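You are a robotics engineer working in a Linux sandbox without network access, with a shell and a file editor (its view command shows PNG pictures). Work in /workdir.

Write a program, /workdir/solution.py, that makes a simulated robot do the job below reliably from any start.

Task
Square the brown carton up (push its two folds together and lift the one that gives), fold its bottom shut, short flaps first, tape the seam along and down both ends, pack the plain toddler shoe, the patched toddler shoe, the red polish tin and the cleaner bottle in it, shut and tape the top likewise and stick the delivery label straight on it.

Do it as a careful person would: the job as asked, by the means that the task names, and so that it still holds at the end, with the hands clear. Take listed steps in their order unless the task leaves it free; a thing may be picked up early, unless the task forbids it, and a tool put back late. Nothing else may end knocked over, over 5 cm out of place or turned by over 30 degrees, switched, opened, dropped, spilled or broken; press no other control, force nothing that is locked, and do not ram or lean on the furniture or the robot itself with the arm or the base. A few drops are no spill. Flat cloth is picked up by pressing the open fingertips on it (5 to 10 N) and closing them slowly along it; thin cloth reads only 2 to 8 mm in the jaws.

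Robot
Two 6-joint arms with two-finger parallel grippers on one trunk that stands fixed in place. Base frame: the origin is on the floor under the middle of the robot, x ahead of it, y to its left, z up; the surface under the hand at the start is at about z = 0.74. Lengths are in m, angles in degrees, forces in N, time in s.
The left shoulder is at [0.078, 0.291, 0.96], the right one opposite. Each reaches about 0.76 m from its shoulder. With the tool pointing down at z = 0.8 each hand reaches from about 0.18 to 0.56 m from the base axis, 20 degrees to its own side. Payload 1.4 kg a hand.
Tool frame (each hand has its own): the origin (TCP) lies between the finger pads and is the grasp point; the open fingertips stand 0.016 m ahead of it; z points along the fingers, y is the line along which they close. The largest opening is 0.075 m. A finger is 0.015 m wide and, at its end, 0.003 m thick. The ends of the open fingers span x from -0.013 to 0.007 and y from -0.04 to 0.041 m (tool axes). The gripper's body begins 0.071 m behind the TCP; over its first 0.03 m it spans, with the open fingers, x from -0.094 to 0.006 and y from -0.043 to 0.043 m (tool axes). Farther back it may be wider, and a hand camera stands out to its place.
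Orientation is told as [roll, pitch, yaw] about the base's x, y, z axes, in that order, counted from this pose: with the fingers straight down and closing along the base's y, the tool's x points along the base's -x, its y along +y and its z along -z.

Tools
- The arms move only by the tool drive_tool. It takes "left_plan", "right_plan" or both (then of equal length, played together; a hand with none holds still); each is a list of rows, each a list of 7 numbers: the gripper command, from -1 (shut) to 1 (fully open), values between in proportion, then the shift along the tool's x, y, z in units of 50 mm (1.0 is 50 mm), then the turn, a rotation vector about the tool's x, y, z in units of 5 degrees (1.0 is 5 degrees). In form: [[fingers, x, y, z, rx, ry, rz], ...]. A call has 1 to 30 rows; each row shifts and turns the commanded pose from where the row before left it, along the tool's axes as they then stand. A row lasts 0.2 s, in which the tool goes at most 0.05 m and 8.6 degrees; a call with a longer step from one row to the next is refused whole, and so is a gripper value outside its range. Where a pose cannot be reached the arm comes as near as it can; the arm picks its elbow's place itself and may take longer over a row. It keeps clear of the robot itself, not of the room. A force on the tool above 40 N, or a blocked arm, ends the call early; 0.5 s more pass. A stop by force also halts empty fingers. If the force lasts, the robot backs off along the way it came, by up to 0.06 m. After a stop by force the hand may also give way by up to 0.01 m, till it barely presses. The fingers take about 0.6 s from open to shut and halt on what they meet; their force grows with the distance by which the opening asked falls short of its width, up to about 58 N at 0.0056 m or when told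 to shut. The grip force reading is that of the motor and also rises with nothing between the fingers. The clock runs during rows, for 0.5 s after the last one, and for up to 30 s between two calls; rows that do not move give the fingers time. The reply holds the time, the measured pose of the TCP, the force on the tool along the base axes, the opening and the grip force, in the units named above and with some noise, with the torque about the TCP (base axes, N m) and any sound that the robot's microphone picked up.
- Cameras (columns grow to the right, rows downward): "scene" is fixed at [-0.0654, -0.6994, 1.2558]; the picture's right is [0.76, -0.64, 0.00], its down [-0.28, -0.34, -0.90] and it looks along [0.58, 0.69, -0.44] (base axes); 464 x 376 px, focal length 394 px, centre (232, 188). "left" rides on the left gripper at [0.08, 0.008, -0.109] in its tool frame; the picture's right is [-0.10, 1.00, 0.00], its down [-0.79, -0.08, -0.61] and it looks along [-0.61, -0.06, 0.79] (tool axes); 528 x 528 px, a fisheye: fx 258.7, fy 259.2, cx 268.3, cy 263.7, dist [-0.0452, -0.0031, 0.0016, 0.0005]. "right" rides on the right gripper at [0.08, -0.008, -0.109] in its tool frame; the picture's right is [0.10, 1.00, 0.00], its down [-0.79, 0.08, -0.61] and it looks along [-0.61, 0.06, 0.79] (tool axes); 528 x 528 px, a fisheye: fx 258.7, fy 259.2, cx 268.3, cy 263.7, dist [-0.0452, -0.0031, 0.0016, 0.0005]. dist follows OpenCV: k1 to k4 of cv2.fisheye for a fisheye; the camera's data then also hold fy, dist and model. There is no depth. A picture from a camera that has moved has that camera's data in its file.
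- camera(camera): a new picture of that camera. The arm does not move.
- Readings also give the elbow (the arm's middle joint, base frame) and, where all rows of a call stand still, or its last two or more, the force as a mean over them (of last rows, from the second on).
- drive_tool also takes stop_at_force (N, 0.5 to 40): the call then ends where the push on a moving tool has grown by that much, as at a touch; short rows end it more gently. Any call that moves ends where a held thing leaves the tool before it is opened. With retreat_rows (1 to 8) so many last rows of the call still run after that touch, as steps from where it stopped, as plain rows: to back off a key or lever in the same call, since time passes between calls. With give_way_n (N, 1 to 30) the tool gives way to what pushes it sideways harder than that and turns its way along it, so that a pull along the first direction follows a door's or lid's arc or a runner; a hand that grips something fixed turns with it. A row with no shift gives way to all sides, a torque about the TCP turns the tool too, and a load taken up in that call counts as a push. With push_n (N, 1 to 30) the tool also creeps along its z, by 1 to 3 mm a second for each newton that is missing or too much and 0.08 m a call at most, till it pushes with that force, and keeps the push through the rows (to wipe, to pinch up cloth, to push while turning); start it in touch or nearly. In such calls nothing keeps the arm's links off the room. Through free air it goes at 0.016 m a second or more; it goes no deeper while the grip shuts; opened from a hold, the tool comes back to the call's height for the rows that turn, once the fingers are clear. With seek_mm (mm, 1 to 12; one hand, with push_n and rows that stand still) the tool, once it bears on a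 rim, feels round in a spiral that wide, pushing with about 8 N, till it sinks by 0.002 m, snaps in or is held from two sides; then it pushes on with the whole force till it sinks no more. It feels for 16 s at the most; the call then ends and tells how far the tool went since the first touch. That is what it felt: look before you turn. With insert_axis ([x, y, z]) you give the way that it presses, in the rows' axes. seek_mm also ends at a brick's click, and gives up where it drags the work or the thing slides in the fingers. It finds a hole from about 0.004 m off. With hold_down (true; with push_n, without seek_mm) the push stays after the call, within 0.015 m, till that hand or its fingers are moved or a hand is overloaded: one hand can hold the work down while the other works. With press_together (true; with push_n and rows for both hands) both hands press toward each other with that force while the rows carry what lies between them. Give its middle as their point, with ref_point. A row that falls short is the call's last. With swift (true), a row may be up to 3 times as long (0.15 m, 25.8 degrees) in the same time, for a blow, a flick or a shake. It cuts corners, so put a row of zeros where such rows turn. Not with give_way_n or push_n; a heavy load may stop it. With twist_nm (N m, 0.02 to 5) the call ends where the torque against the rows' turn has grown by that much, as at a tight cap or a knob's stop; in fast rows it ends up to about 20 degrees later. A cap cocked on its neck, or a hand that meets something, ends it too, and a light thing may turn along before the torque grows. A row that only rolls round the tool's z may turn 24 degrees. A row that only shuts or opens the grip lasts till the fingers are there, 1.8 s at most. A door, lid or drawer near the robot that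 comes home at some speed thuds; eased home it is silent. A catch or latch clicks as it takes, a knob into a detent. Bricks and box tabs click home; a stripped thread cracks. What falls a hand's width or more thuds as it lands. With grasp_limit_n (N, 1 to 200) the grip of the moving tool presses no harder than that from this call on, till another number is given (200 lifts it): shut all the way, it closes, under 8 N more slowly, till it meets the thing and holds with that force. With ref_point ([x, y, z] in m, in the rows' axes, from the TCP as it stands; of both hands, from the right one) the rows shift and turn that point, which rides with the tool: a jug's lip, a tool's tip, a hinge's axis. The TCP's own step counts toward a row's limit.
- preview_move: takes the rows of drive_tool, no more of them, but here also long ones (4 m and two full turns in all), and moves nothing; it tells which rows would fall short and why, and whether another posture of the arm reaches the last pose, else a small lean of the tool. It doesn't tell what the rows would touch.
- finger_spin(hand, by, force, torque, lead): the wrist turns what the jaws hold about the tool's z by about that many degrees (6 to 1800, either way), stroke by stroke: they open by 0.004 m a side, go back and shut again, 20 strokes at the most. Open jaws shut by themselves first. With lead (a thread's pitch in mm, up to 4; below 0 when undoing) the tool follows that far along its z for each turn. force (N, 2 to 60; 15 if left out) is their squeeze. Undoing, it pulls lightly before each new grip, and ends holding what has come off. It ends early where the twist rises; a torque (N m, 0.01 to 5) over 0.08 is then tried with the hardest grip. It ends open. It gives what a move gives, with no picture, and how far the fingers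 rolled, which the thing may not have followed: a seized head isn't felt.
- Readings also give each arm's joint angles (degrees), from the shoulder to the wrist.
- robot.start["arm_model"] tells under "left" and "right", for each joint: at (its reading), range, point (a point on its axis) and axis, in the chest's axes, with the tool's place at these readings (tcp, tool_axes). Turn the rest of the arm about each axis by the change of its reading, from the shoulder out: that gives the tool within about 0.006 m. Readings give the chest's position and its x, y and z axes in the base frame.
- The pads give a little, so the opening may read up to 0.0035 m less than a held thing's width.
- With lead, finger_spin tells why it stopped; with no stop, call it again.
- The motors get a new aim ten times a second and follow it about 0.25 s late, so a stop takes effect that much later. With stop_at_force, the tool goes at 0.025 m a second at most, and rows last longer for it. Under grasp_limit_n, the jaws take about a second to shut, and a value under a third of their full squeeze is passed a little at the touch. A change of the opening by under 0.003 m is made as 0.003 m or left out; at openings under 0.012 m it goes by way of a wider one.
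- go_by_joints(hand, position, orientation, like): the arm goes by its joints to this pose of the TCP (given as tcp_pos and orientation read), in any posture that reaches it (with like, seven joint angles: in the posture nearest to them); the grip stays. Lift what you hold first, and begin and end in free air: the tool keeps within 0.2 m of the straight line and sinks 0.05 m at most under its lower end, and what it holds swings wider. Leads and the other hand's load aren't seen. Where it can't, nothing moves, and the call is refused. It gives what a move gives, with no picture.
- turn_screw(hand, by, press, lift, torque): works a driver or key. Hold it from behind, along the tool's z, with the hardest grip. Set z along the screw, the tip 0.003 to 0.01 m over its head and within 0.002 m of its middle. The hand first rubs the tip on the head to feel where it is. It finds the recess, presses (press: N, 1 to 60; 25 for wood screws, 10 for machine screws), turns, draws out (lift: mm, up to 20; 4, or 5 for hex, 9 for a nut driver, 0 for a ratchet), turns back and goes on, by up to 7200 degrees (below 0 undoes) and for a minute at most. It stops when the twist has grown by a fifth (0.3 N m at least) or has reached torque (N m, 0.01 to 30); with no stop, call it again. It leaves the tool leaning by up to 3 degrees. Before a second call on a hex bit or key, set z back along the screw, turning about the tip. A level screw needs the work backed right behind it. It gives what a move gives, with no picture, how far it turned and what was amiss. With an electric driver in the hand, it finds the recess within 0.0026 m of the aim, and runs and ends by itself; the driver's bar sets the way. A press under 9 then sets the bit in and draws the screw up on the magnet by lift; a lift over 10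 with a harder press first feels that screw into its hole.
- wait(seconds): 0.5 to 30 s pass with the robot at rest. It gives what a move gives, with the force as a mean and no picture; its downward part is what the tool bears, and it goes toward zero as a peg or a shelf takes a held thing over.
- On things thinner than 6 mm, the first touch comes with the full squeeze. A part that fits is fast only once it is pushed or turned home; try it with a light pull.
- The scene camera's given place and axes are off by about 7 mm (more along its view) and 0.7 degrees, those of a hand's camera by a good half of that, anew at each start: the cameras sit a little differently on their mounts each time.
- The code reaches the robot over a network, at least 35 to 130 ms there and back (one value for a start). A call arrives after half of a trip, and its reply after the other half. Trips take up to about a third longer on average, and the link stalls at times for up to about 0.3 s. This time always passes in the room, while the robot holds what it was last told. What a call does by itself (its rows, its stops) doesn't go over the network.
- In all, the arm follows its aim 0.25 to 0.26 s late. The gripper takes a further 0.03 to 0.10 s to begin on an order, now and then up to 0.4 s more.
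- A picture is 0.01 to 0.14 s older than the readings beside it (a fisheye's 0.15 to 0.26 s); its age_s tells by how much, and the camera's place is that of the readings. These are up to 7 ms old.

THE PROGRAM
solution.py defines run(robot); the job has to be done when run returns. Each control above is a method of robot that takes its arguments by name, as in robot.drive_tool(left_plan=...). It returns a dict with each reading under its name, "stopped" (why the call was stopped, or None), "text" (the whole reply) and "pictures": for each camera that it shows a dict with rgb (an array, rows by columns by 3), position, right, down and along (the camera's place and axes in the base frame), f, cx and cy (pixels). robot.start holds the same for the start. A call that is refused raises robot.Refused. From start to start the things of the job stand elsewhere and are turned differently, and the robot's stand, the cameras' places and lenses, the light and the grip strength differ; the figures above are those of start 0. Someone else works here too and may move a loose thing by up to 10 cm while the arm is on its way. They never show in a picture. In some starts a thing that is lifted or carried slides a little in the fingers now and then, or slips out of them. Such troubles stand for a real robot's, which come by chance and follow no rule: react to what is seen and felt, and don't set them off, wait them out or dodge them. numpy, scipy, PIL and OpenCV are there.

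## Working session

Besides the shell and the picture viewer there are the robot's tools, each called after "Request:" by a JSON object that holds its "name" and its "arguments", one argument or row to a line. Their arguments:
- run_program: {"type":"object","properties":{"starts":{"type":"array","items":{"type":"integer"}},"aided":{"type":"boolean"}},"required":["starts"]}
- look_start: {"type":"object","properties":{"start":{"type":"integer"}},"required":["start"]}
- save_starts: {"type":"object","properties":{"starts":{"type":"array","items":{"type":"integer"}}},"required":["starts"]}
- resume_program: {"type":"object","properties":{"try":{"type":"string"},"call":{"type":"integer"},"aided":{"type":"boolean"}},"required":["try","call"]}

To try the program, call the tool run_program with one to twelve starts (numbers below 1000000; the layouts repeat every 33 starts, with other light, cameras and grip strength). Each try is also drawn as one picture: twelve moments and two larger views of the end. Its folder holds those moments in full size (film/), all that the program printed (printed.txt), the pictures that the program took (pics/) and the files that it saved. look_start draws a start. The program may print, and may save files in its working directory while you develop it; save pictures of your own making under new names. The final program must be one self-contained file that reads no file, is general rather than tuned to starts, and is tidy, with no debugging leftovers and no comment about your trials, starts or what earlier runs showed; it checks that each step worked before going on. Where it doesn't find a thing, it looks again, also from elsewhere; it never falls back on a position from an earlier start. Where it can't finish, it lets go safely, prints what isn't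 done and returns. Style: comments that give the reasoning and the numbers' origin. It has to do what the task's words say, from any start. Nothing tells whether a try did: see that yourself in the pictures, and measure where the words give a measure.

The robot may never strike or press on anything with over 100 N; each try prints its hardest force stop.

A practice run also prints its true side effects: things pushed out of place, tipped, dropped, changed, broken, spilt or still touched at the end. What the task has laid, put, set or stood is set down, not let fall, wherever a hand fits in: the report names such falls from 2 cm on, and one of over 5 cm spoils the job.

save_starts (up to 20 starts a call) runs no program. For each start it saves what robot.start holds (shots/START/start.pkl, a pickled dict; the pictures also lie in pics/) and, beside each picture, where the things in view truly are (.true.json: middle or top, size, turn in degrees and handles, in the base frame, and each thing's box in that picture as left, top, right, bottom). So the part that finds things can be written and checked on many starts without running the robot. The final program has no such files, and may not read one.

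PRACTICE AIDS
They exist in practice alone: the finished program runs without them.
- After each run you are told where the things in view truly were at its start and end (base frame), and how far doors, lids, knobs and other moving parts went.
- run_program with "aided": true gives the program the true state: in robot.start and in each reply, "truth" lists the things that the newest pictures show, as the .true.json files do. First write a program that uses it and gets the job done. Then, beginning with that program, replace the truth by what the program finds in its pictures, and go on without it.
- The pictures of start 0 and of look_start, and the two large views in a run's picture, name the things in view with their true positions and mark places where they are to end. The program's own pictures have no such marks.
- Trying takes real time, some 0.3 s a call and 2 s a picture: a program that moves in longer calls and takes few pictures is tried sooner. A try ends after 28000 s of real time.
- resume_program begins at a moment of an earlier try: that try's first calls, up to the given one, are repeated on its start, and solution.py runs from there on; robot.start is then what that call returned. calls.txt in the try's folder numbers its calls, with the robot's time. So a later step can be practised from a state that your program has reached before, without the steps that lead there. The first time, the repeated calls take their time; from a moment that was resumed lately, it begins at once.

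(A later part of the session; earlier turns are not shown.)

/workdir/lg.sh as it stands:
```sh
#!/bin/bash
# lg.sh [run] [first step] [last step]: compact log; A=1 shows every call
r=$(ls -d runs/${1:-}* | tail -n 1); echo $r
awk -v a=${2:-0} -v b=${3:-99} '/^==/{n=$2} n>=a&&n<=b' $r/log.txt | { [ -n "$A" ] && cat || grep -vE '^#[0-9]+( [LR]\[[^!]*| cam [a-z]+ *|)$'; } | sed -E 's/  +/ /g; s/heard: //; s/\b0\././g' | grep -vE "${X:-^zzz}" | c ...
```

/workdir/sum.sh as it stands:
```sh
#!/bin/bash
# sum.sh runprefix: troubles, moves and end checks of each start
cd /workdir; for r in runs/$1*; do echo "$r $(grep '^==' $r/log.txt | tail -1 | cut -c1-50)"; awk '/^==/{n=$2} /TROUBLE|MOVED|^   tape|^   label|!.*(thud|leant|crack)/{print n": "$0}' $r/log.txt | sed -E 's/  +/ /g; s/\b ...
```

Request:
{"name": "run_program", "arguments": {
  "starts": [1,4,6,7,8,9],
  "aided": true
}}

```text
start 1: the program ran to its end; ended at 1303 s after 714 calls; force stops 0; side effects: none; picture: runs/097_start1/film.png
truly, at the start (base frame, m): brown carton middle [0.38, -0.159, 0.742], turned -76.0 degrees; plain toddler shoe middle [0.426, 0.163, 0.761], turned 142.0 degrees; brown carton inside top [0.331, -0.171, 0.828], turned -76.0 degrees; patched toddler shoe middle [0.385, 0.024, 0.761], turned -91.0 degrees; red polish tin middle [0.555, 0.003, 0.752], turned -89.0 degrees; cleaner bottle middle [0.65, -0.037, 0.784], turned 3.0 degrees; delivery label middle [0.641, 0.077, 0.815], turned -86.0 degrees; brown carton front bottom flap middle [0.284, -0.183, 0.742], turned to 0.0 degrees (shut 90.0, open 0.0); brown carton left bottom flap middle [0.279, -0.147, 0.749], turned to 0.0 degrees (shut 90.0, open 0.0); brown carton back bottom flap middle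 [0.324, -0.347, 0.752], turned to 0.0 degrees (shut 90.0, open 0.0); brown carton left wall middle [0.371, -0.125, 0.749], turned to 2.0 degrees (shut 90.0, open 0.0); brown carton back wall middle [0.42, -0.324, 0.752], turned to 178.0 degrees (shut 90.0, open 0.0); brown carton right bottom flap middle [0.337, -0.381, 0.745], turned to -0.0 degrees (shut 90.0, open 0.0); brown carton right wall middle [0.429, -0.358, 0.745], turned to 2.0 degrees (shut 90.0, open 0.0); brown carton front top flap middle [0.476, -0.135, 0.742], turned to 0.0 degrees (shut 90.0, open 0.0); brown carton left top flap middle [0.463, -0.102, 0.749], turned to 0.0 degrees (shut 90.0, open 0.0)
truly, at the end (base frame, m): brown carton middle [0.49, -0.056, 0.797], turned -48.0 degrees; delivery label middle [0.388, -0.135, 0.855], turned -138.0 degrees; brown carton back top flap middle [0.388, -0.138, 0.853], turned to 90.2 degrees (shut 90.0, open 0.0); brown carton right top flap middle [0.476, -0.169, 0.848], turned to 91.0 degrees (shut 90.0, open 0.0); brown carton back wall middle [0.356, -0.167, 0.797], turned to 87.9 degrees (shut 90.0, open 0.0); brown carton front top flap middle [0.457, -0.085, 0.853], turned to 90.2 degrees (shut 90.0, open 0.0); brown carton right wall middle [0.503, -0.203, 0.797], turned to 92.1 degrees (shut 90.0, open 0.0); brown carton left top flap middle [0.369, -0.054, 0.849], turned to 90.0 degrees (shut 90.0, open 0.0)
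truly, parts that move: brown carton front bottom flap turns from 90 (shut) to 0 (open) degrees: 0 at the start, -2.1 to 90.3 on the way, 90 at the end; brown carton left bottom flap turns from 90 (shut) to 0 (open) degrees: 0 at the start, 0 to 91.7 on the way, 89.9 at the end; brown carton back bottom flap turns from 90 (shut) to 0 (open) degrees: 0 at the start, -9.9 to 90.3 on the way, 90.2 at the end; brown carton left wall turns from 90 (shut) to 0 (open) degrees: 2 at the start, 2 to 135 on the way, 92.1 at the end; brown carton back wall turns from 90 (shut) to 0 (open) degrees: 178 at the start, 45 to 178 on the way, 87.9 at the end; brown carton right bottom flap turns from 90 (shut) to 0 (open) degrees: -0 at the start, -0 to 149.2 on the way, 89.8 at the end; brown carton right wall turns from 90 (shut) to 0 (open) degrees: 2 at the start, 2 to 135 on the way, 92.1 at the end; brown carton front top flap turns from 90 (shut) to 0 (open) degrees: 0 at the start, -9.9 to 90.3 on the way, 90.2 at the end

start 4: the program ran to its end; ended at 1320 s after 754 calls; force stops 0; side effects: none; picture: runs/097_start4/film.png
truly, at the start (base frame, m): plain toddler shoe middle [0.284, 0.267, 0.761], turned -91.0 degrees; brown carton inside top [0.377, -0.007, 0.828], turned -112.0 degrees; patched toddler shoe middle [0.301, 0.184, 0.761], turned -95.0 degrees; red polish tin middle [0.274, 0.373, 0.752], turned -22.0 degrees; cleaner bottle middle [0.575, 0.107, 0.784], turned 23.0 degrees; delivery label middle [0.451, 0.276, 0.815], turned -104.0 degrees; brown carton front bottom flap middle [0.331, 0.011, 0.742], turned to 0.0 degrees (shut 90.0, open 0.0); brown carton back bottom flap middle [0.269, -0.147, 0.752], turned to 0.0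 degrees (shut 90.0, open 0.0); brown carton left bottom flap middle [0.348, 0.042, 0.749], turned to 0.0 degrees (shut 90.0, open 0.0); label feeder middle [0.477, 0.27, 0.777], turned -104.0 degrees; brown carton right bottom flap middle [0.259, -0.181, 0.745], turned to -0.0 degrees (shut 90.0, open 0.0); brown carton back wall middle [0.361, -0.183, 0.752], turned to 178.0 degrees (shut 90.0, open 0.0); brown carton left wall middle [0.436, 0.007, 0.749], turned to 2.0 degrees (shut 90.0, open 0.0); brown carton right wall middle [0.348, -0.216, 0.745], turned to 2.0 degrees (shut 90.0, open 0.0); brown carton front top flap middle [0.515, -0.062, 0.742], turned to 0.0 degrees (shut 90.0, open 0.0); brown carton left top flap middle [0.525, -0.028, 0.749], turned to 0.0 degrees (shut 90.0, open 0.0)
truly, at the end (base frame, m): brown carton middle [0.488, -0.058, 0.797], turned -49.0 degrees; delivery label middle [0.384, -0.137, 0.855], turned -141.0 degrees; brown carton back top flap middle [0.385, -0.139, 0.853], turned to 90.2 degrees (shut 90.0, open 0.0); brown carton right top flap middle [0.473, -0.171, 0.848], turned to 91.1 degrees (shut 90.0, open 0.0); label feeder middle [0.477, 0.27, 0.777], turned -104.0 degrees; brown carton back wall middle [0.353, -0.167, 0.797], turned to 87.9 degrees (shut 90.0, open 0.0); brown carton right wall middle [0.5, -0.205, 0.797], turned to 92.1 degrees (shut 90.0, open 0.0); brown carton front top flap middle [0.455, -0.086, 0.853], turned to 90.2 degrees (shut 90.0, open 0.0); red tape gun middle [0.47, -0.471, 0.769], turned 20.0 degrees; brown carton left top flap middle [0.368, -0.054, 0.849], turned to 90.0 degrees (shut 90.0, open 0.0)
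truly, parts that move: brown carton front bottom flap turns from 90 (shut) to 0 (open) degrees: 0 at the start, -2.8 to 90.3 on the way, 90 at the end; brown carton back bottom flap turns from 90 (shut) to 0 (open) degrees: 0 at the start, -10.2 to 90.3 on the way, 90 at the end; brown carton left bottom flap turns from 90 (shut) to 0 (open) degrees: 0 at the start, 0 to 153.4 on the way, 89.9 at the end; brown carton right bottom flap turns from 90 (shut) to 0 (open) degrees: -0 at the start, -0 to 144.5 on the way, 89.8 at the end; brown carton back wall turns from 90 (shut) to 0 (open) degrees: 178 at the start, 45 to 178 on the way, 87.9 at the end; brown carton left wall turns from 90 (shut) to 0 (open) degrees: 2 at the start, 2 to 135 on the way, 92.1 at the end; brown carton right wall turns from 90 (shut) to 0 (open) degrees: 2 at the start, 2 to 135 on the way, 92.1 at the end; brown carton front top flap turns from 90 (shut) to 0 (open) degrees: 0 at the start, -10.3 to 90.3 on the way, 90.2 at the end
Trying to pack the bottle: a move was stopped: stopped in row 4 (right hand): the held thing left the tool; the commanded pose is now the measured one

start 6: the program ran to its end; ended at 1435 s after 822 calls; force stops 0; side effects: none; picture: runs/097_start6/film.png
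truly, at the start (base frame, m): plain toddler shoe middle [0.451, 0.235, 0.761], turned 72.0 degrees; brown carton inside top [0.457, -0.183, 0.828], turned -72.0 degrees; patched toddler shoe middle [0.362, 0.033, 0.761], turned -75.0 degrees; red polish tin middle [0.523, 0.02, 0.752], turned -91.0 degrees; cleaner bottle middle [0.708, -0.068, 0.784], turned 15.0 degrees; delivery label middle [0.665, 0.073, 0.815], turned -100.0 degrees; brown carton left bottom flap middle [0.403, -0.164, 0.749], turned to 0.0 degrees (shut 90.0, open 0.0); brown carton front bottom flap middle [0.41, -0.198, 0.742], turned to 0.0 degrees (shut 90.0, open 0.0); brown carton left wall middle [0.493, -0.135, 0.749], turned to 2.0 degrees (shut 90.0, open 0.0); brown carton back bottom flap middle [0.461, -0.36, 0.752], turned to 0.0 degrees (shut 90.0, open 0.0); brown carton right bottom flap middle [0.476, -0.392, 0.745], turned to -0.0 degrees (shut 90.0, open 0.0); brown carton left top flap middle [0.584, -0.106, 0.749], turned to 0.0 degrees (shut 90.0, open 0.0); brown carton back wall middle [0.555, -0.33, 0.752], turned to 178.0 degrees (shut 90.0, open 0.0); brown carton front top flap middle [0.598, -0.138, 0.742], turned to 0.0 degrees (shut 90.0, open 0.0)
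truly, at the end (base frame, m): brown carton middle [0.488, -0.063, 0.797], turned -50.0 degrees; delivery label middle [0.385, -0.14, 0.855], turned -139.0 degrees; brown carton back top flap middle [0.385, -0.143, 0.853], turned to 90.2 degrees (shut 90.0, open 0.0); brown carton right top flap middle [0.472, -0.176, 0.848], turned to 91.6 degrees (shut 90.0, open 0.0); brown carton back wall middle [0.352, -0.171, 0.797], turned to 87.9 degrees (shut 90.0, open 0.0); brown carton right wall middle [0.499, -0.21, 0.797], turned to 92.1 degrees (shut 90.0, open 0.0); brown carton front top flap middle [0.455, -0.091, 0.853], turned to 90.2 degrees (shut 90.0, open 0.0); brown carton left top flap middle [0.368, -0.058, 0.849], turned to 90.0 degrees (shut 90.0, open 0.0)
truly, parts that move: brown carton left bottom flap turns from 90 (shut) to 0 (open) degrees: 0 at the start, 0 to 155.6 on the way, 89.9 at the end; brown carton front bottom flap turns from 90 (shut) to 0 (open) degrees: 0 at the start, -2.1 to 90.3 on the way, 90 at the end; brown carton left wall turns from 90 (shut) to 0 (open) degrees: 2 at the start, 2 to 135 on the way, 92.1 at the end; brown carton back bottom flap turns from 90 (shut) to 0 (open) degrees: 0 at the start, -10.5 to 90.3 on the way, 90 at the end; brown carton right bottom flap turns from 90 (shut) to 0 (open) degrees: -0 at the start, -0.2 to 148.2 on the way, 89.8 at the end; brown carton left top flap turns from 90 (shut) to 0 (open) degrees: 0 at the start, 0 to 146.1 on the way, 90 at the end; brown carton back wall turns from 90 (shut) to 0 (open) degrees: 178 at the start, 45 to 178 on the way, 87.9 at the end; brown carton front top flap turns from 90 (shut) to 0 (open) degrees: 0 at the start, -9.9 to 90.3 on the way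, 90.2 at the end
Trying to square the carton up: the carton has not stayed square
Trying to pack the bottle: a move was stopped: a row fell short

start 7: the program ran to its end; ended at 1416 s after 797 calls; force stops 0; side effects: none; picture: runs/097_start7/film.png
truly, at the start (base frame, m): brown carton middle [0.341, -0.132, 0.742], turned -103.0 degrees; plain toddler shoe middle [0.297, 0.27, 0.761], turned -32.0 degrees; brown carton inside top [0.292, -0.122, 0.828], turned -103.0 degrees; patched toddler shoe middle [0.231, 0.091, 0.761], turned 64.0 degrees; red polish tin middle [0.563, 0.111, 0.752], turned 117.0 degrees; cleaner bottle middle [0.456, 0.102, 0.784], turned -172.0 degrees; delivery label middle [0.43, 0.252, 0.815], turned -107.0 degrees; brown carton left bottom flap middle [0.256, -0.077, 0.749], turned to 0.0 degrees (shut 90.0, open 0.0); brown carton front bottom flap middle [0.244, -0.111, 0.742], turned to 0.0 degrees (shut 90.0, open 0.0); brown carton left wall middle [0.348, -0.098, 0.749], turned to 2.0 degrees (shut 90.0, open 0.0); label feeder middle [0.455, 0.245, 0.777], turned -107.0 degrees; brown carton left top flap middle [0.441, -0.119, 0.749], turned to 0.0 degrees (shut 90.0, open 0.0); brown carton front top flap middle [0.437, -0.154, 0.742], turned to 0.0 degrees (shut 90.0, open 0.0); brown carton back bottom flap middle [0.207, -0.276, 0.752], turned to 0.0 degrees (shut 90.0, open 0.0); brown carton back wall middle [0.304, -0.298, 0.752], turned to 178.0 degrees (shut 90.0, open 0.0); brown carton right bottom flap middle [0.203, -0.312, 0.745], turned to -0.0 degrees (shut 90.0, open 0.0)
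truly, at the end (base frame, m): brown carton middle [0.491, -0.061, 0.797], turned -49.0 degrees; delivery label middle [0.388, -0.14, 0.855], turned -138.0 degrees; brown carton back top flap middle [0.389, -0.143, 0.853], turned to 90.2 degrees (shut 90.0, open 0.0); brown carton right top flap middle [0.477, -0.174, 0.848], turned to 91.5 degrees (shut 90.0, open 0.0); label feeder middle [0.455, 0.245, 0.777], turned -107.0 degrees; brown carton back wall middle [0.357, -0.171, 0.797], turned to 87.9 degrees (shut 90.0, open 0.0); brown carton front top flap middle [0.459, -0.09, 0.853], turned to 90.2 degrees (shut 90.0, open 0.0); brown carton right wall middle [0.504, -0.208, 0.797], turned to 92.1 degrees (shut 90.0, open 0.0); red tape gun middle [0.447, -0.489, 0.769], turned 9.0 degrees
truly, parts that move: brown carton left bottom flap turns from 90 (shut) to 0 (open) degrees: 0 at the start, 0 to 156.5 on the way, 89.9 at the end; brown carton front bottom flap turns from 90 (shut) to 0 (open) degrees: 0 at the start, -2.4 to 90.3 on the way, 90.2 at the end; brown carton left wall turns from 90 (shut) to 0 (open) degrees: 2 at the start, 2 to 135 on the way, 92.1 at the end; brown carton left top flap turns from 90 (shut) to 0 (open) degrees: 0 at the start, 0 to 144.6 on the way, 90 at the end; brown carton front top flap turns from 90 (shut) to 0 (open) degrees: 0 at the start, -10.5 to 90.3 on the way, 90.2 at the end; brown carton back bottom flap turns from 90 (shut) to 0 (open) degrees: 0 at the start, -10.4 to 90.3 on the way, 90 at the end; brown carton back wall turns from 90 (shut) to 0 (open) degrees: 178 at the start, 45 to 178 on the way, 87.9 at the end; brown carton right bottom flap turns from 90 (shut) to 0 (open) degrees: -0 at the start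, -0 to 145.8 on the way, 89.8 at the end
Trying to tape the top: the strip of tape is not whole

start 8: the program ran to its end; ended at 1653 s after 918 calls; force stops 0; side effects: none; picture: runs/097_start8/film.png
truly, at the start (base frame, m): plain toddler shoe middle [0.439, 0.116, 0.761], turned 84.0 degrees; brown carton inside top [0.451, -0.216, 0.828], turned -85.0 degrees; patched toddler shoe middle [0.449, -0.005, 0.761], turned 106.0 degrees; red polish tin middle [0.44, 0.25, 0.752], turned 178.0 degrees; cleaner bottle middle [0.695, -0.108, 0.784], turned 86.0 degrees; delivery label middle [0.642, 0.147, 0.815], turned -90.0 degrees; brown carton left bottom flap middle [0.403, -0.185, 0.749], turned to 0.0 degrees (shut 90.0, open 0.0); brown carton front bottom flap middle [0.402, -0.22, 0.742], turned to 0.0 degrees (shut 90.0, open 0.0); brown carton left wall middle [0.497, -0.176, 0.749], turned to 2.0 degrees (shut 90.0, open 0.0); brown carton back bottom flap middle [0.418, -0.389, 0.752], turned to 0.0 degrees (shut 90.0, open 0.0); brown carton right bottom flap middle [0.425, -0.424, 0.745], turned to -0.0 degrees (shut 90.0, open 0.0); brown carton left top flap middle [0.592, -0.167, 0.749], turned to 0.0 degrees (shut 90.0, open 0.0); brown carton back wall middle [0.516, -0.38, 0.752], turned to 178.0 degrees (shut 90.0, open 0.0); brown carton front top flap middle [0.599, -0.202, 0.742], turned to 0.0 degrees (shut 90.0, open 0.0); brown carton right wall middle [0.52, -0.415, 0.745], turned to 2.0 degrees (shut 90.0, open 0.0)
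truly, at the end (base frame, m): brown carton middle [0.488, -0.065, 0.797], turned -50.0 degrees; delivery label middle [0.385, -0.143, 0.855], turned -140.0 degrees; brown carton back top flap middle [0.385, -0.145, 0.853], turned to 90.3 degrees (shut 90.0, open 0.0); brown carton right top flap middle [0.472, -0.178, 0.848], turned to 92.1 degrees (shut 90.0, open 0.0); brown carton back wall middle [0.352, -0.173, 0.797], turned to 87.9 degrees (shut 90.0, open 0.0); brown carton front top flap middle [0.455, -0.093, 0.853], turned to 90.2 degrees (shut 90.0, open 0.0); brown carton right wall middle [0.499, -0.212, 0.797], turned to 92.1 degrees (shut 90.0, open 0.0); brown carton left top flap middle [0.368, -0.06, 0.849], turned to 90.0 degrees (shut 90.0, open 0.0)
truly, parts that move: brown carton left bottom flap turns from 90 (shut) to 0 (open) degrees: 0 at the start, -0.1 to 153.2 on the way, 89.9 at the end; brown carton front bottom flap turns from 90 (shut) to 0 (open) degrees: 0 at the start, -1.8 to 90.3 on the way, 90 at the end; brown carton left wall turns from 90 (shut) to 0 (open) degrees: 2 at the start, 2 to 135 on the way, 92.1 at the end; brown carton back bottom flap turns from 90 (shut) to 0 (open) degrees: 0 at the start, -10.1 to 90.3 on the way, 90.2 at the end; brown carton right bottom flap turns from 90 (shut) to 0 (open) degrees: -0 at the start, -0 to 148.2 on the way, 89.8 at the end; brown carton left top flap turns from 90 (shut) to 0 (open) degrees: 0 at the start, -0.1 to 145.2 on the way, 90 at the end; brown carton back wall turns from 90 (shut) to 0 (open) degrees: 178 at the start, 45 to 178 on the way, 87.9 at the end; brown carton front top flap turns from 90 (shut) to 0 (open) degrees: 0 at the start, -9.8 to 90.3 on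 the way, 90.2 at the end
Trying to tape the bottom: the strip of tape is not whole
Trying to pack the plain shoe: a move was stopped: stopped in row 4 (right hand): the held thing left the tool; the commanded pose is now the measured one
Trying to pack the plain shoe: the plain shoe is not in the right hand as it should be

start 9: the program ran to its end; ended at 623 s after 356 calls; force stops 0; side effects: none; picture: runs/097_start9/film.png
truly, at the start (base frame, m): brown carton middle [0.437, -0.041, 0.742], turned -88.0 degrees; plain toddler shoe middle [0.451, 0.336, 0.761], turned -3.0 degrees; brown carton inside top [0.388, -0.042, 0.828], turned -88.0 degrees; patched toddler shoe middle [0.395, 0.17, 0.761], turned -102.0 degrees; red polish tin middle [0.725, 0.22, 0.752], turned 131.0 degrees; cleaner bottle middle [0.557, 0.181, 0.784], turned 89.0 degrees; delivery label middle [0.543, 0.321, 0.815], turned -83.0 degrees; brown carton left bottom flap middle [0.341, -0.008, 0.749], turned to 0.0 degrees (shut 90.0, open 0.0); brown carton front bottom flap middle [0.339, -0.044, 0.742], turned to 0.0 degrees (shut 90.0, open 0.0); brown carton left wall middle [0.436, -0.006, 0.749], turned to 2.0 degrees (shut 90.0, open 0.0); brown carton back bottom flap middle [0.343, -0.213, 0.752], turned to 0.0 degrees (shut 90.0, open 0.0); brown carton right bottom flap middle [0.348, -0.248, 0.745], turned to -0.0 degrees (shut 90.0, open 0.0); brown carton back wall middle [0.442, -0.211, 0.752], turned to 178.0 degrees (shut 90.0, open 0.0); brown carton left top flap middle [0.531, -0.003, 0.749], turned to 0.0 degrees (shut 90.0, open 0.0); brown carton right wall middle [0.443, -0.246, 0.745], turned to 2.0 degrees (shut 90.0, open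 0.0); brown carton front top flap middle [0.536, -0.038, 0.742], turned to 0.0 degrees (shut 90.0, open 0.0)
truly, at the end (base frame, m): brown carton middle [0.429, -0.116, 0.915], turned -111.0 degrees; plain toddler shoe middle [0.451, 0.336, 0.761], turned -3.0 degrees; patched toddler shoe middle [0.395, 0.17, 0.761], turned -102.0 degrees; red polish tin middle [0.725, 0.22, 0.752], turned 131.0 degrees; cleaner bottle middle [0.557, 0.181, 0.784], turned 89.0 degrees; delivery label middle [0.543, 0.321, 0.815], turned -83.0 degrees; brown carton right wall middle [0.387, -0.227, 0.828], turned to 92.1 degrees (shut 90.0, open 0.0); brown carton front top flap middle [0.336, -0.081, 0.914], turned to 1.6 degrees (shut 90.0, open 0.0); brown carton right top flap middle [0.298, -0.193, 0.829], turned to -0.0 degrees (shut 90.0, open 0.0); brown carton front bottom flap middle [0.481, -0.135, 0.872], turned to 90.2 degrees (shut 90.0, open 0.0); brown carton back bottom flap middle [0.483, -0.129, 0.785], turned to 90.3 degrees (shut 90.0, open 0.0); brown carton back wall middle [0.431, -0.109, 0.742], turned to 87.9 degrees (shut 90.0, open 0.0); brown carton back top flap middle [0.339, -0.075, 0.742], turned to 0.5 degrees (shut 90.0, open 0.0); brown carton left wall middle [0.473, 0.002, 0.829], turned to 92.1 degrees (shut 90.0, open 0.0); brown carton left top flap middle [0.384, 0.035, 0.829], turned to 0.0 degrees (shut 90.0, open 0.0); red tape gun middle [0.384, -0.609, 0.769], turned 45.0 degrees
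truly, parts that move: brown carton left bottom flap turns from 90 (shut) to 0 (open) degrees: 0 at the start, 0 to 155.8 on the way, 93.4 at the end; brown carton front bottom flap turns from 90 (shut) to 0 (open) degrees: 0 at the start, -2.4 to 90.3 on the way, 90.2 at the end; brown carton left wall turns from 90 (shut) to 0 (open) degrees: 2 at the start, 2 to 135 on the way, 92.1 at the end; brown carton back bottom flap turns from 90 (shut) to 0 (open) degrees: 0 at the start, -10 to 90.4 on the way, 90.3 at the end; brown carton right bottom flap turns from 90 (shut) to 0 (open) degrees: -0 at the start, -0 to 147.2 on the way, 90.7 at the end; brown carton back wall turns from 90 (shut) to 0 (open) degrees: 178 at the start, 45 to 178 on the way, 87.9 at the end; brown carton left top flap turns from 90 (shut) to 0 (open) degrees: 0 at the start, 0 to 0 on the way, 0 at the end; brown carton right wall turns from 90 (shut) to 0 (open) degrees: 2 at the start, 2 to 135 on the way, 92.1 at the end
Trying to stand it upright: the right hand cannot reach [ 0.263 -0.041  0.928]
Trying to stand it upright: the right hand cannot reach [ 0.264 -0.04   0.928]
Trying to stand it upright: the right hand cannot reach [ 0.265 -0.04   0.928]
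Not done: stand it upright; pack the plain shoe; pack the patched shoe; pack the tin; pack the bottle; bring the carton between the hands; fold the short top flaps; set it straight again; fold the long top flaps; tape the top; stick the label on; put the tape gun back; take the hands away
```

```bash
cd /workdir; ./sum.sh 097
```

```text
runs/097_start1 == 23 take the hands away  call 713 t1300 cpu48
9: tape 4 11 {'rip': 17, 'snap': 1} True
20: tape 4 11 {'rip': 17, 'snap': 1} True 
21: label label [-10. -3. -1.] turn 1 tilt 0
runs/097_start4 == 23 take the hands away  call 753 t1317 cpu58
9: tape 4 11 {'rip': 17, 'snap': 1} True
13: MOVED patched toddler shoe [19. 69. .] tilt 0
15: MOVED cleaner bottle [ 1. 8. -1.] tilt 0
15: TROUBLE a move was stopped: stopped in row 4 (right hand): the held thing left the tool | _play < move < take < pack
20: tape 4 11 {'rip': 17, 'snap': 1} True
21: label label [-4. -3. -1.] turn -1 tilt 0
runs/097_start6 == 23 take the hands away  call 821 t1432 cpu58
4: TROUBLE the carton has not stayed square | square_up
9: tape 4 11 {'rip': 17, 'snap': 1} True
15: TROUBLE a move was stopped: a row fell short | _play < move < travel < take < carry < pack
20: tape 4 11 {'rip': 17, 'snap': 1} True 
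21: label label [-3. -8. -1.] turn -0 tilt 0
runs/097_start7 == 23 take the hands away  call 796 t1414 cpu54
9: tape 4 11 {'rip': 17, 'snap': 1} True
20: tape 4 11 {'rip': 15, 'snap': 1} False
20: TROUBLE the strip of tape is not whole | tape
20: tape 4 11 {'rip': 18, 'snap': 1} True
21: label label [-4. -6. -1.] turn 1 tilt 0
runs/097_start8 == 23 take the hands away  call 917 t1650 cpu54
9: tape 1 11 {'rip': 14, 'snap': 2} False
9: TROUBLE the strip of tape is not whole | tape
9: tape 4 11 {'rip': 17, 'snap': 1} True
12: TROUBLE a move was stopped: stopped in row 4 (right hand): the held thing left the tool | _play < move < travel < pack
12: MOVED plain toddler shoe [76. 17. .] tilt 0
12: TROUBLE the plain shoe is not in the right hand as it should be | check_grip < take < pack
20: tape 4 11 {'rip': 17, 'snap': 1} True
21: label label [ -7. -11. -1.] turn -1 tilt 0
runs/097_start9 == 11 stand it upright  call 342 t599 cpu40
9: tape 4 11 {'rip': 17, 'snap': 1} True
10: #305 !heard: thud
11: TROUBLE the right hand cannot reach [ .263 -.041 .928] | _command < move < settle < stand_up
11: TROUBLE the right hand cannot reach [ .264 -.04 .928] | _command < move < settle < stand_up
11: TROUBLE the right hand cannot reach [ .265 -.04 .928] | _command < move < settle < stand_up
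```

```bash
cd /workdir; ls runs | tail -3; ./lg.sh 097_start6 4 4 | cut -c1-140 | grep -vE "^#[0-9]+ cam (right|left)" | head -48; A=1 ./lg.sh 097_start6 15 15 | head -14 | cut -c1-260; A=1 W=150 ./lg.sh 097_start9 10 10 | tail -22
```

```text
097_start7
097_start8
097_start9
runs/097_start6
== 4 square the carton up call 117 t196 cpu26
 best reach the left fold 0 1
 table left -.0019
 table right -.0013
 edge .1951 .0078
 edge .1953 .0108
 watch (12, 5) .404 [434, -202, 744] y-92 t1
 watch (72, 3) .315 [432, -223, 742] y-92 t0
 watch back [432, -223, 742] y-92 t0
 watch (95, 2) .276 [432, -223, 742] y-92 t0
 watch 95 [432, -223, 742] y-92 t0
 watch 141 [432, -223, 742] y-92 t0
 watch end [432, -223, 742] y-92 t0
 carton .435 -.299 88 off 6 9 0 shear 92 q0.94
TROUBLE the carton has not stayed square | square_up
 carton .435 -.301 88 off 6 7 0 shear 92 q0.96
== 4 square the carton up call 188 t328 cpu30
 best reach the left fold 0 1
 table left -.0017
 table right -.0011
 edge .1955 .0092
 watch (12, 5) .405 [430, -208, 750] y-92 t4
#205 cam scene lew=74
 watch (72, 3) .33 [430, -210, 743] y-92 t0
#207 cam scene lew=20
 watch back [431, -235, 742] y-92 t0
#210 cam scene lew=98
 watch (95, 2) .288 [431, -211, 744] y-94 t1
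#212 cam scene lew=90
 watch 95 [433, -191, 742] y-92 t0
#214 cam scene lew=135
 watch 141 [433, -183, 742] y-92 t0
#217 cam scene lew=93
 watch end [433, -183, 742] y-92 t0
 carton .436 -.169 88 off 3 9 0 shear 3 q1.01
runs/097_start6
== 15 pack the bottle call 528 t940 cpu48
#529 R[363,-356,1177] F[-2,1,-3] o68 e[1,2,2]
#530 L[341,33,923] F[-1,2,2] o22 e[1,-1,2]
#532 cam left babf=90 frbf=90 lew=92
 search bottle .712 -.061 0 off 4 7 0 q0.00
#533 L[497,80,903] F[1,-1,1] o22 e[-4,-1,1]
#535 cam left frbf=90 lew=92
 search bottle .714 -.062 0 off 6 6 0 q0.00
#536 L[482,288,921] F[8,2,1] o22 e[0,1,3]
#538 cam left lew=92 ribf=90
 search bottle .711 -.062 0 off 3 6 0 q0.00
#539 L[281,289,922] F[3,0,2] o22 e[-1,1,3]
#541 cam left babf=90 lew=92 ribf=90
#293 R[318,-170,996] F[2,1,1] o60 e[0,3,-2]
#295 cam right 
#296 R[407,-255,995] F[-4,-1,-2] o60 e[1,2,-1]
#298 cam right 
 carton .435 -.120 135 off -8 4 3 shear 0 q1.00
 best reach the carton's ends .25 2.51
 best reach the carton's ends 1.0 4.06
#299 L[378,296,1189] F[-2,0,-2] o75 e[-2,2,2] R[406,-254,994] F[1,0,1] o75 e[1,2,-2]
#300 R[487,-259,964] F[6,-2,0] o75 e[2,3,-2]
#301 L[284,-97,986] F[1,0,3] o75 e[-2,0,0]
#302 L[291,-104,969] F[-2,3,0] o75 e[-2,1,-2] R[479,-253,947] F[4,-2,1] o75 e[0,2,-4]
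#303 L[294,-105,971] F[-3,3,-1] o75 e[-1,0,-1] R[479,-254,951] F[-2,1,-2] o75 e[0,1,-3]
#304 L[306,-115,972] F[-6,6,0] o75 e[-15,13,-22] R[468,-242,953] F[1,-4,-1] o75 e[21,-11,-6]
#305 L[466,-73,977] F[-6,4,-2] o75 e[0,0,1] R[444,-243,958] F[-4,0,0] o75 e[-2,3,-2] !thud
#306 L[485,-80,970] F[-5,5,8] o75 e[-1,-5,15] R[467,-245,938] F[-4,0,-1] o75 e[-2,2,-2]
#307 L[490,-36,966] F[5,-3,4] o75 e[1,-6,8] R[474,-292,947] F[-1,1,-1] o75 e[0,2,-3]
#308 L[379,294,1187] F[-1,-1,-3] o75 e[0,0,-1]
#309 R[289,-194,986] F[3,1,2] o75 e[1,6,-2]
#311 cam right babf=90 frbf=90 lebf=93 ribf=91
#312 R[372,-287,984] F[-4,0,-1] o75 e[1,0,-1]
#314 cam right babf=90 frbf=90 lebf=93 lew=92 ribf=91
 carton .419 -.107 69 off -11 6 0 shear 0 q1.00
```

```bash
cd /workdir && X='^#|search|best' W=110 ./lg.sh 097_start7 20 20 | sed -n '2,60p' | awk '/TROUBLE/{print; exit} {print}' | tail -16; X='^#|search|best' W=110 ./lg.sh 097_start8 9 9 | sed -n '2,14p'; X='^#|search|best' W=110 ./lg.sh 097_start1 20 20 | tail -13
```

```text
 R [84, 7] (48, 1, 8) -> [76, -1, 6] {'rip': 14}
 R [94, 6] (45, 1, 7) -> [85, -2, 6] {'rip': 14}
 R [99, 6] (45, 1, 7) -> [91, -3, 6] {'rip': 14}
 R [104, 6] (45, 1, 7) -> [96, -2, 6] {'rip': 15}
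 R [109, 6] (45, 1, 7) -> [100, -2, 6] {'rip': 15}
 R [114, 6] (45, 1, 7) -> [105, -3, 6] {'rip': 15}
 R [119, 6] (45, 1, 7) -> [111, -2, 6] {'rip': 15}
 R [124, 6] (45, 1, 7) -> [116, -2, 6] {'rip': 15}
 R [129, 6] (45, 1, 7) -> [133, 3, -12] {'rip': 15}
 R [133, -14] (36, -2) -> [129, -4, -15] {'rip': 15}
 R [129, -14] (35, -6.5) -> [125, -5, -15] {'rip': 15}
 R [129, -58] (35, -6.5, 1) -> [124, -7, -60] {'rip': 15}
 R [129, -58] (54, -5) -> [128, -7, -56] {'rip': 15, 'snap': 1}
 R [166, -53] (50,) -> [157, -4, -53] {'rip': 15, 'snap': 1}
 tape 4 11 {'rip': 15, 'snap': 1} False wall [-7, -80, 57] y-180 t90
TROUBLE the strip of tape is not whole | tape
== 9 tape the bottom call 255 t449 cpu29
 R [-132, -50] (102, 2.5) -> [-133, 1, -51] {}
 R [-133, -50] (102, 6) -> [-130, 1, -50] {'rip': 1}
 R [-133, -24] (102, 6, -1) -> [-129, 1, -26] {'rip': 1}
 R [-133, -18] (102, 5, -1) -> [-130, 0, -19] {'rip': 1}
 R [-133, -13] (102, 5, -1) -> [-129, -1, -15] {'rip': 1}
 R [-133, -8] (102, 5, -1) -> [-130, 0, -10] {'rip': 1}
 R [-133, -3] (102, 5, -1) -> [-130, 0, -4] {'rip': 1}
 R [-133, 2] (102, 5, -1) -> [-125, -2, 6] {'rip': 1}
 R [-133, 7] (102, 5, -1) -> [-94, 7, 13] {'rip': 1}
 R [-88, 13] (92, 1, 9) -> [-82, 4, 11] {'rip': 2, 'snap': 1}
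wall [3, 97, 141] y178 t90
 R [86, 11] (48, 1, 8) -> [93, -1, 9] {'rip': 11, 'snap': 1}
 R [94, 8] (45, 1, 7) -> [94, 1, 8] {'rip': 14}
 R [99, 8] (45, 1, 7) -> [100, 1, 8] {'rip': 14}
 R [104, 8] (45, 1, 7) -> [106, 1, 8] {'rip': 15}
 R [109, 8] (45, 1, 7) -> [111, 1, 8] {'rip': 15}
 R [114, 8] (45, 1, 7) -> [116, 1, 8] {'rip': 15}
 R [119, 8] (45, 1, 7) -> [120, 1, 8] {'rip': 15}
 R [124, 8] (45, 1, 7) -> [138, 5, -5] {'rip': 15}
 R [138, -12] (36, -2) -> [135, 2, -10] {'rip': 15}
 R [135, -12] (35, -6.5) -> [132, 2, -9] {'rip': 16}
 R [135, -56] (35, -6.5, 1) -> [132, 1, -53] {'rip': 17}
 R [135, -56] (54, -5) -> [134, -2, -51] {'rip': 17, 'snap': 1}
 R [172, -51] (50,) -> [173, -2, -48] {'rip': 17, 'snap': 1}
 tape 4 11 {'rip': 17, 'snap': 1} True 
```

```bash
cd /workdir && A=1 W=130 ./lg.sh 097_start8 12 12 | awk '/TROUBLE/{f=1} f' | grep -v "cam scene" | head -42 | sed -E 's/ (babf|frbf|lebf|ribf|lew)=[0-9]+//g; s/ F\[[^]]*\]//g; s/ e\[[^]]*\]//g'; echo;  A=1 W=130 ./lg.sh 097_start4 13 13 | head -16 | sed -E 's/ (babf|frbf|lebf|ribf|lew)=[0-9]+//g; s/ F\[[^]]*\]//g; s/ e\[[^]]*\]//g'; for r in runs/09[147]_*; do echo $r $(awk '/^==/{n=$2} n==4 && /edge|watch \((12|72)/' $r/log.txt | sed -E 's/ +edge 0\.[0-9]+ 0\.0/z/; s/.*\(12, 5\).* t/t/; s/.*\(72, 3\) 0(\.[0-9]+).*/\1/'); done
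```

```text
TROUBLE a move was stopped: stopped in row 4 (right hand): the held thing left the tool; the commanded pose is now the measured on
#492 cam left
#493 cam right
#494 L[364,295,1174] o34
#495 R[431,-112,916] o0
#496 R[431,-112,916] o20
#497 R[427,-111,943] o20
#498
#499 R[359,-354,1170] o20
#500 R[257,-290,991] o20
#502 cam right
#503 R[305,-393,992] o20
#505 cam right
 carton .409 -.292 97 off 12 6 0 shear 0 q1.04
== 12 pack the plain shoe call 505 t910 cpu39
#506 R[257,-290,990] o20
#508 cam right
#509 R[305,-393,992] o20
#511 cam right
 carton .409 -.292 97 off 12 6 -0 shear 0 q1.04
#512 R[445,-77,854] o20
#514 cam right
 search plain shoe .409 -.088 34 off 14 9 -0 q0.84
 best grip the plain shoe .75
#515 R[447,-77,853] o29
#516 R[368,-133,837] o29
#517 R[367,-134,838] o29
#519 cam right
 search plain shoe .408 -.090 35 off 13 7 1 q0.55
 MOVED plain toddler shoe [76. 17. .] tilt 0
#520 R[370,-140,780] o29
#521 R[371,-141,780] o0
TROUBLE the plain shoe is not in the right hand as it should be | check_grip < take < pack
#523 cam left 
#524 cam right 
#525 L[364,295,1174] o46
#526 R[371,-141,780] o20
#527 R[369,-138,809] o20
#528 R[358,-355,1169] o20
#529 R[256,-290,989] o20
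#531 cam right
#532 R[304,-393,991] o20

runs/097_start4
== 13 pack the patched shoe call 381 t677 cpu40
#382 R[366,-356,1178] o16
#383 L[291,177,859] o22
#385 cam left
 search patched shoe .303 .182 -4 off 2 -2 1 q0.50
 best carry the patched shoe 1
#386 L[291,177,859] o29
 MOVED patched toddler shoe [19. 69. .] tilt 0
#387 L[254,175,836] o29
#388 L[252,176,834] o29
#390 cam left 
 search patched shoe .323 .256 -6 off 3 3 2 q0.53
 best carry the patched shoe 1
#391 L[252,176,834] o29
#392 L[274,251,834] o29
runs/091_start0 z087 z1 t3 .331
runs/091_start1 z084 z111 .334
runs/091_start2
runs/091_start3
runs/091_start4
runs/091_start5 z097
runs/094_start1 z086 z106 .335
runs/094_start2 z086 z087 z127 z088 z111 t3 .332
runs/094_start3 z082 z104 .333
runs/094_start4 z083 z105 t3 .332
runs/094_start5 z078 z107
runs/094_start6
runs/097_start1 z093 .333
runs/097_start4 z089 z115 t4 .333
runs/097_start6 z078 z108 t1 .315 z092 t4 .33
runs/097_start7 z09 t4 .332
runs/097_start8 z094 t4 .334
runs/097_start9 z089 z099 t4 .335
```

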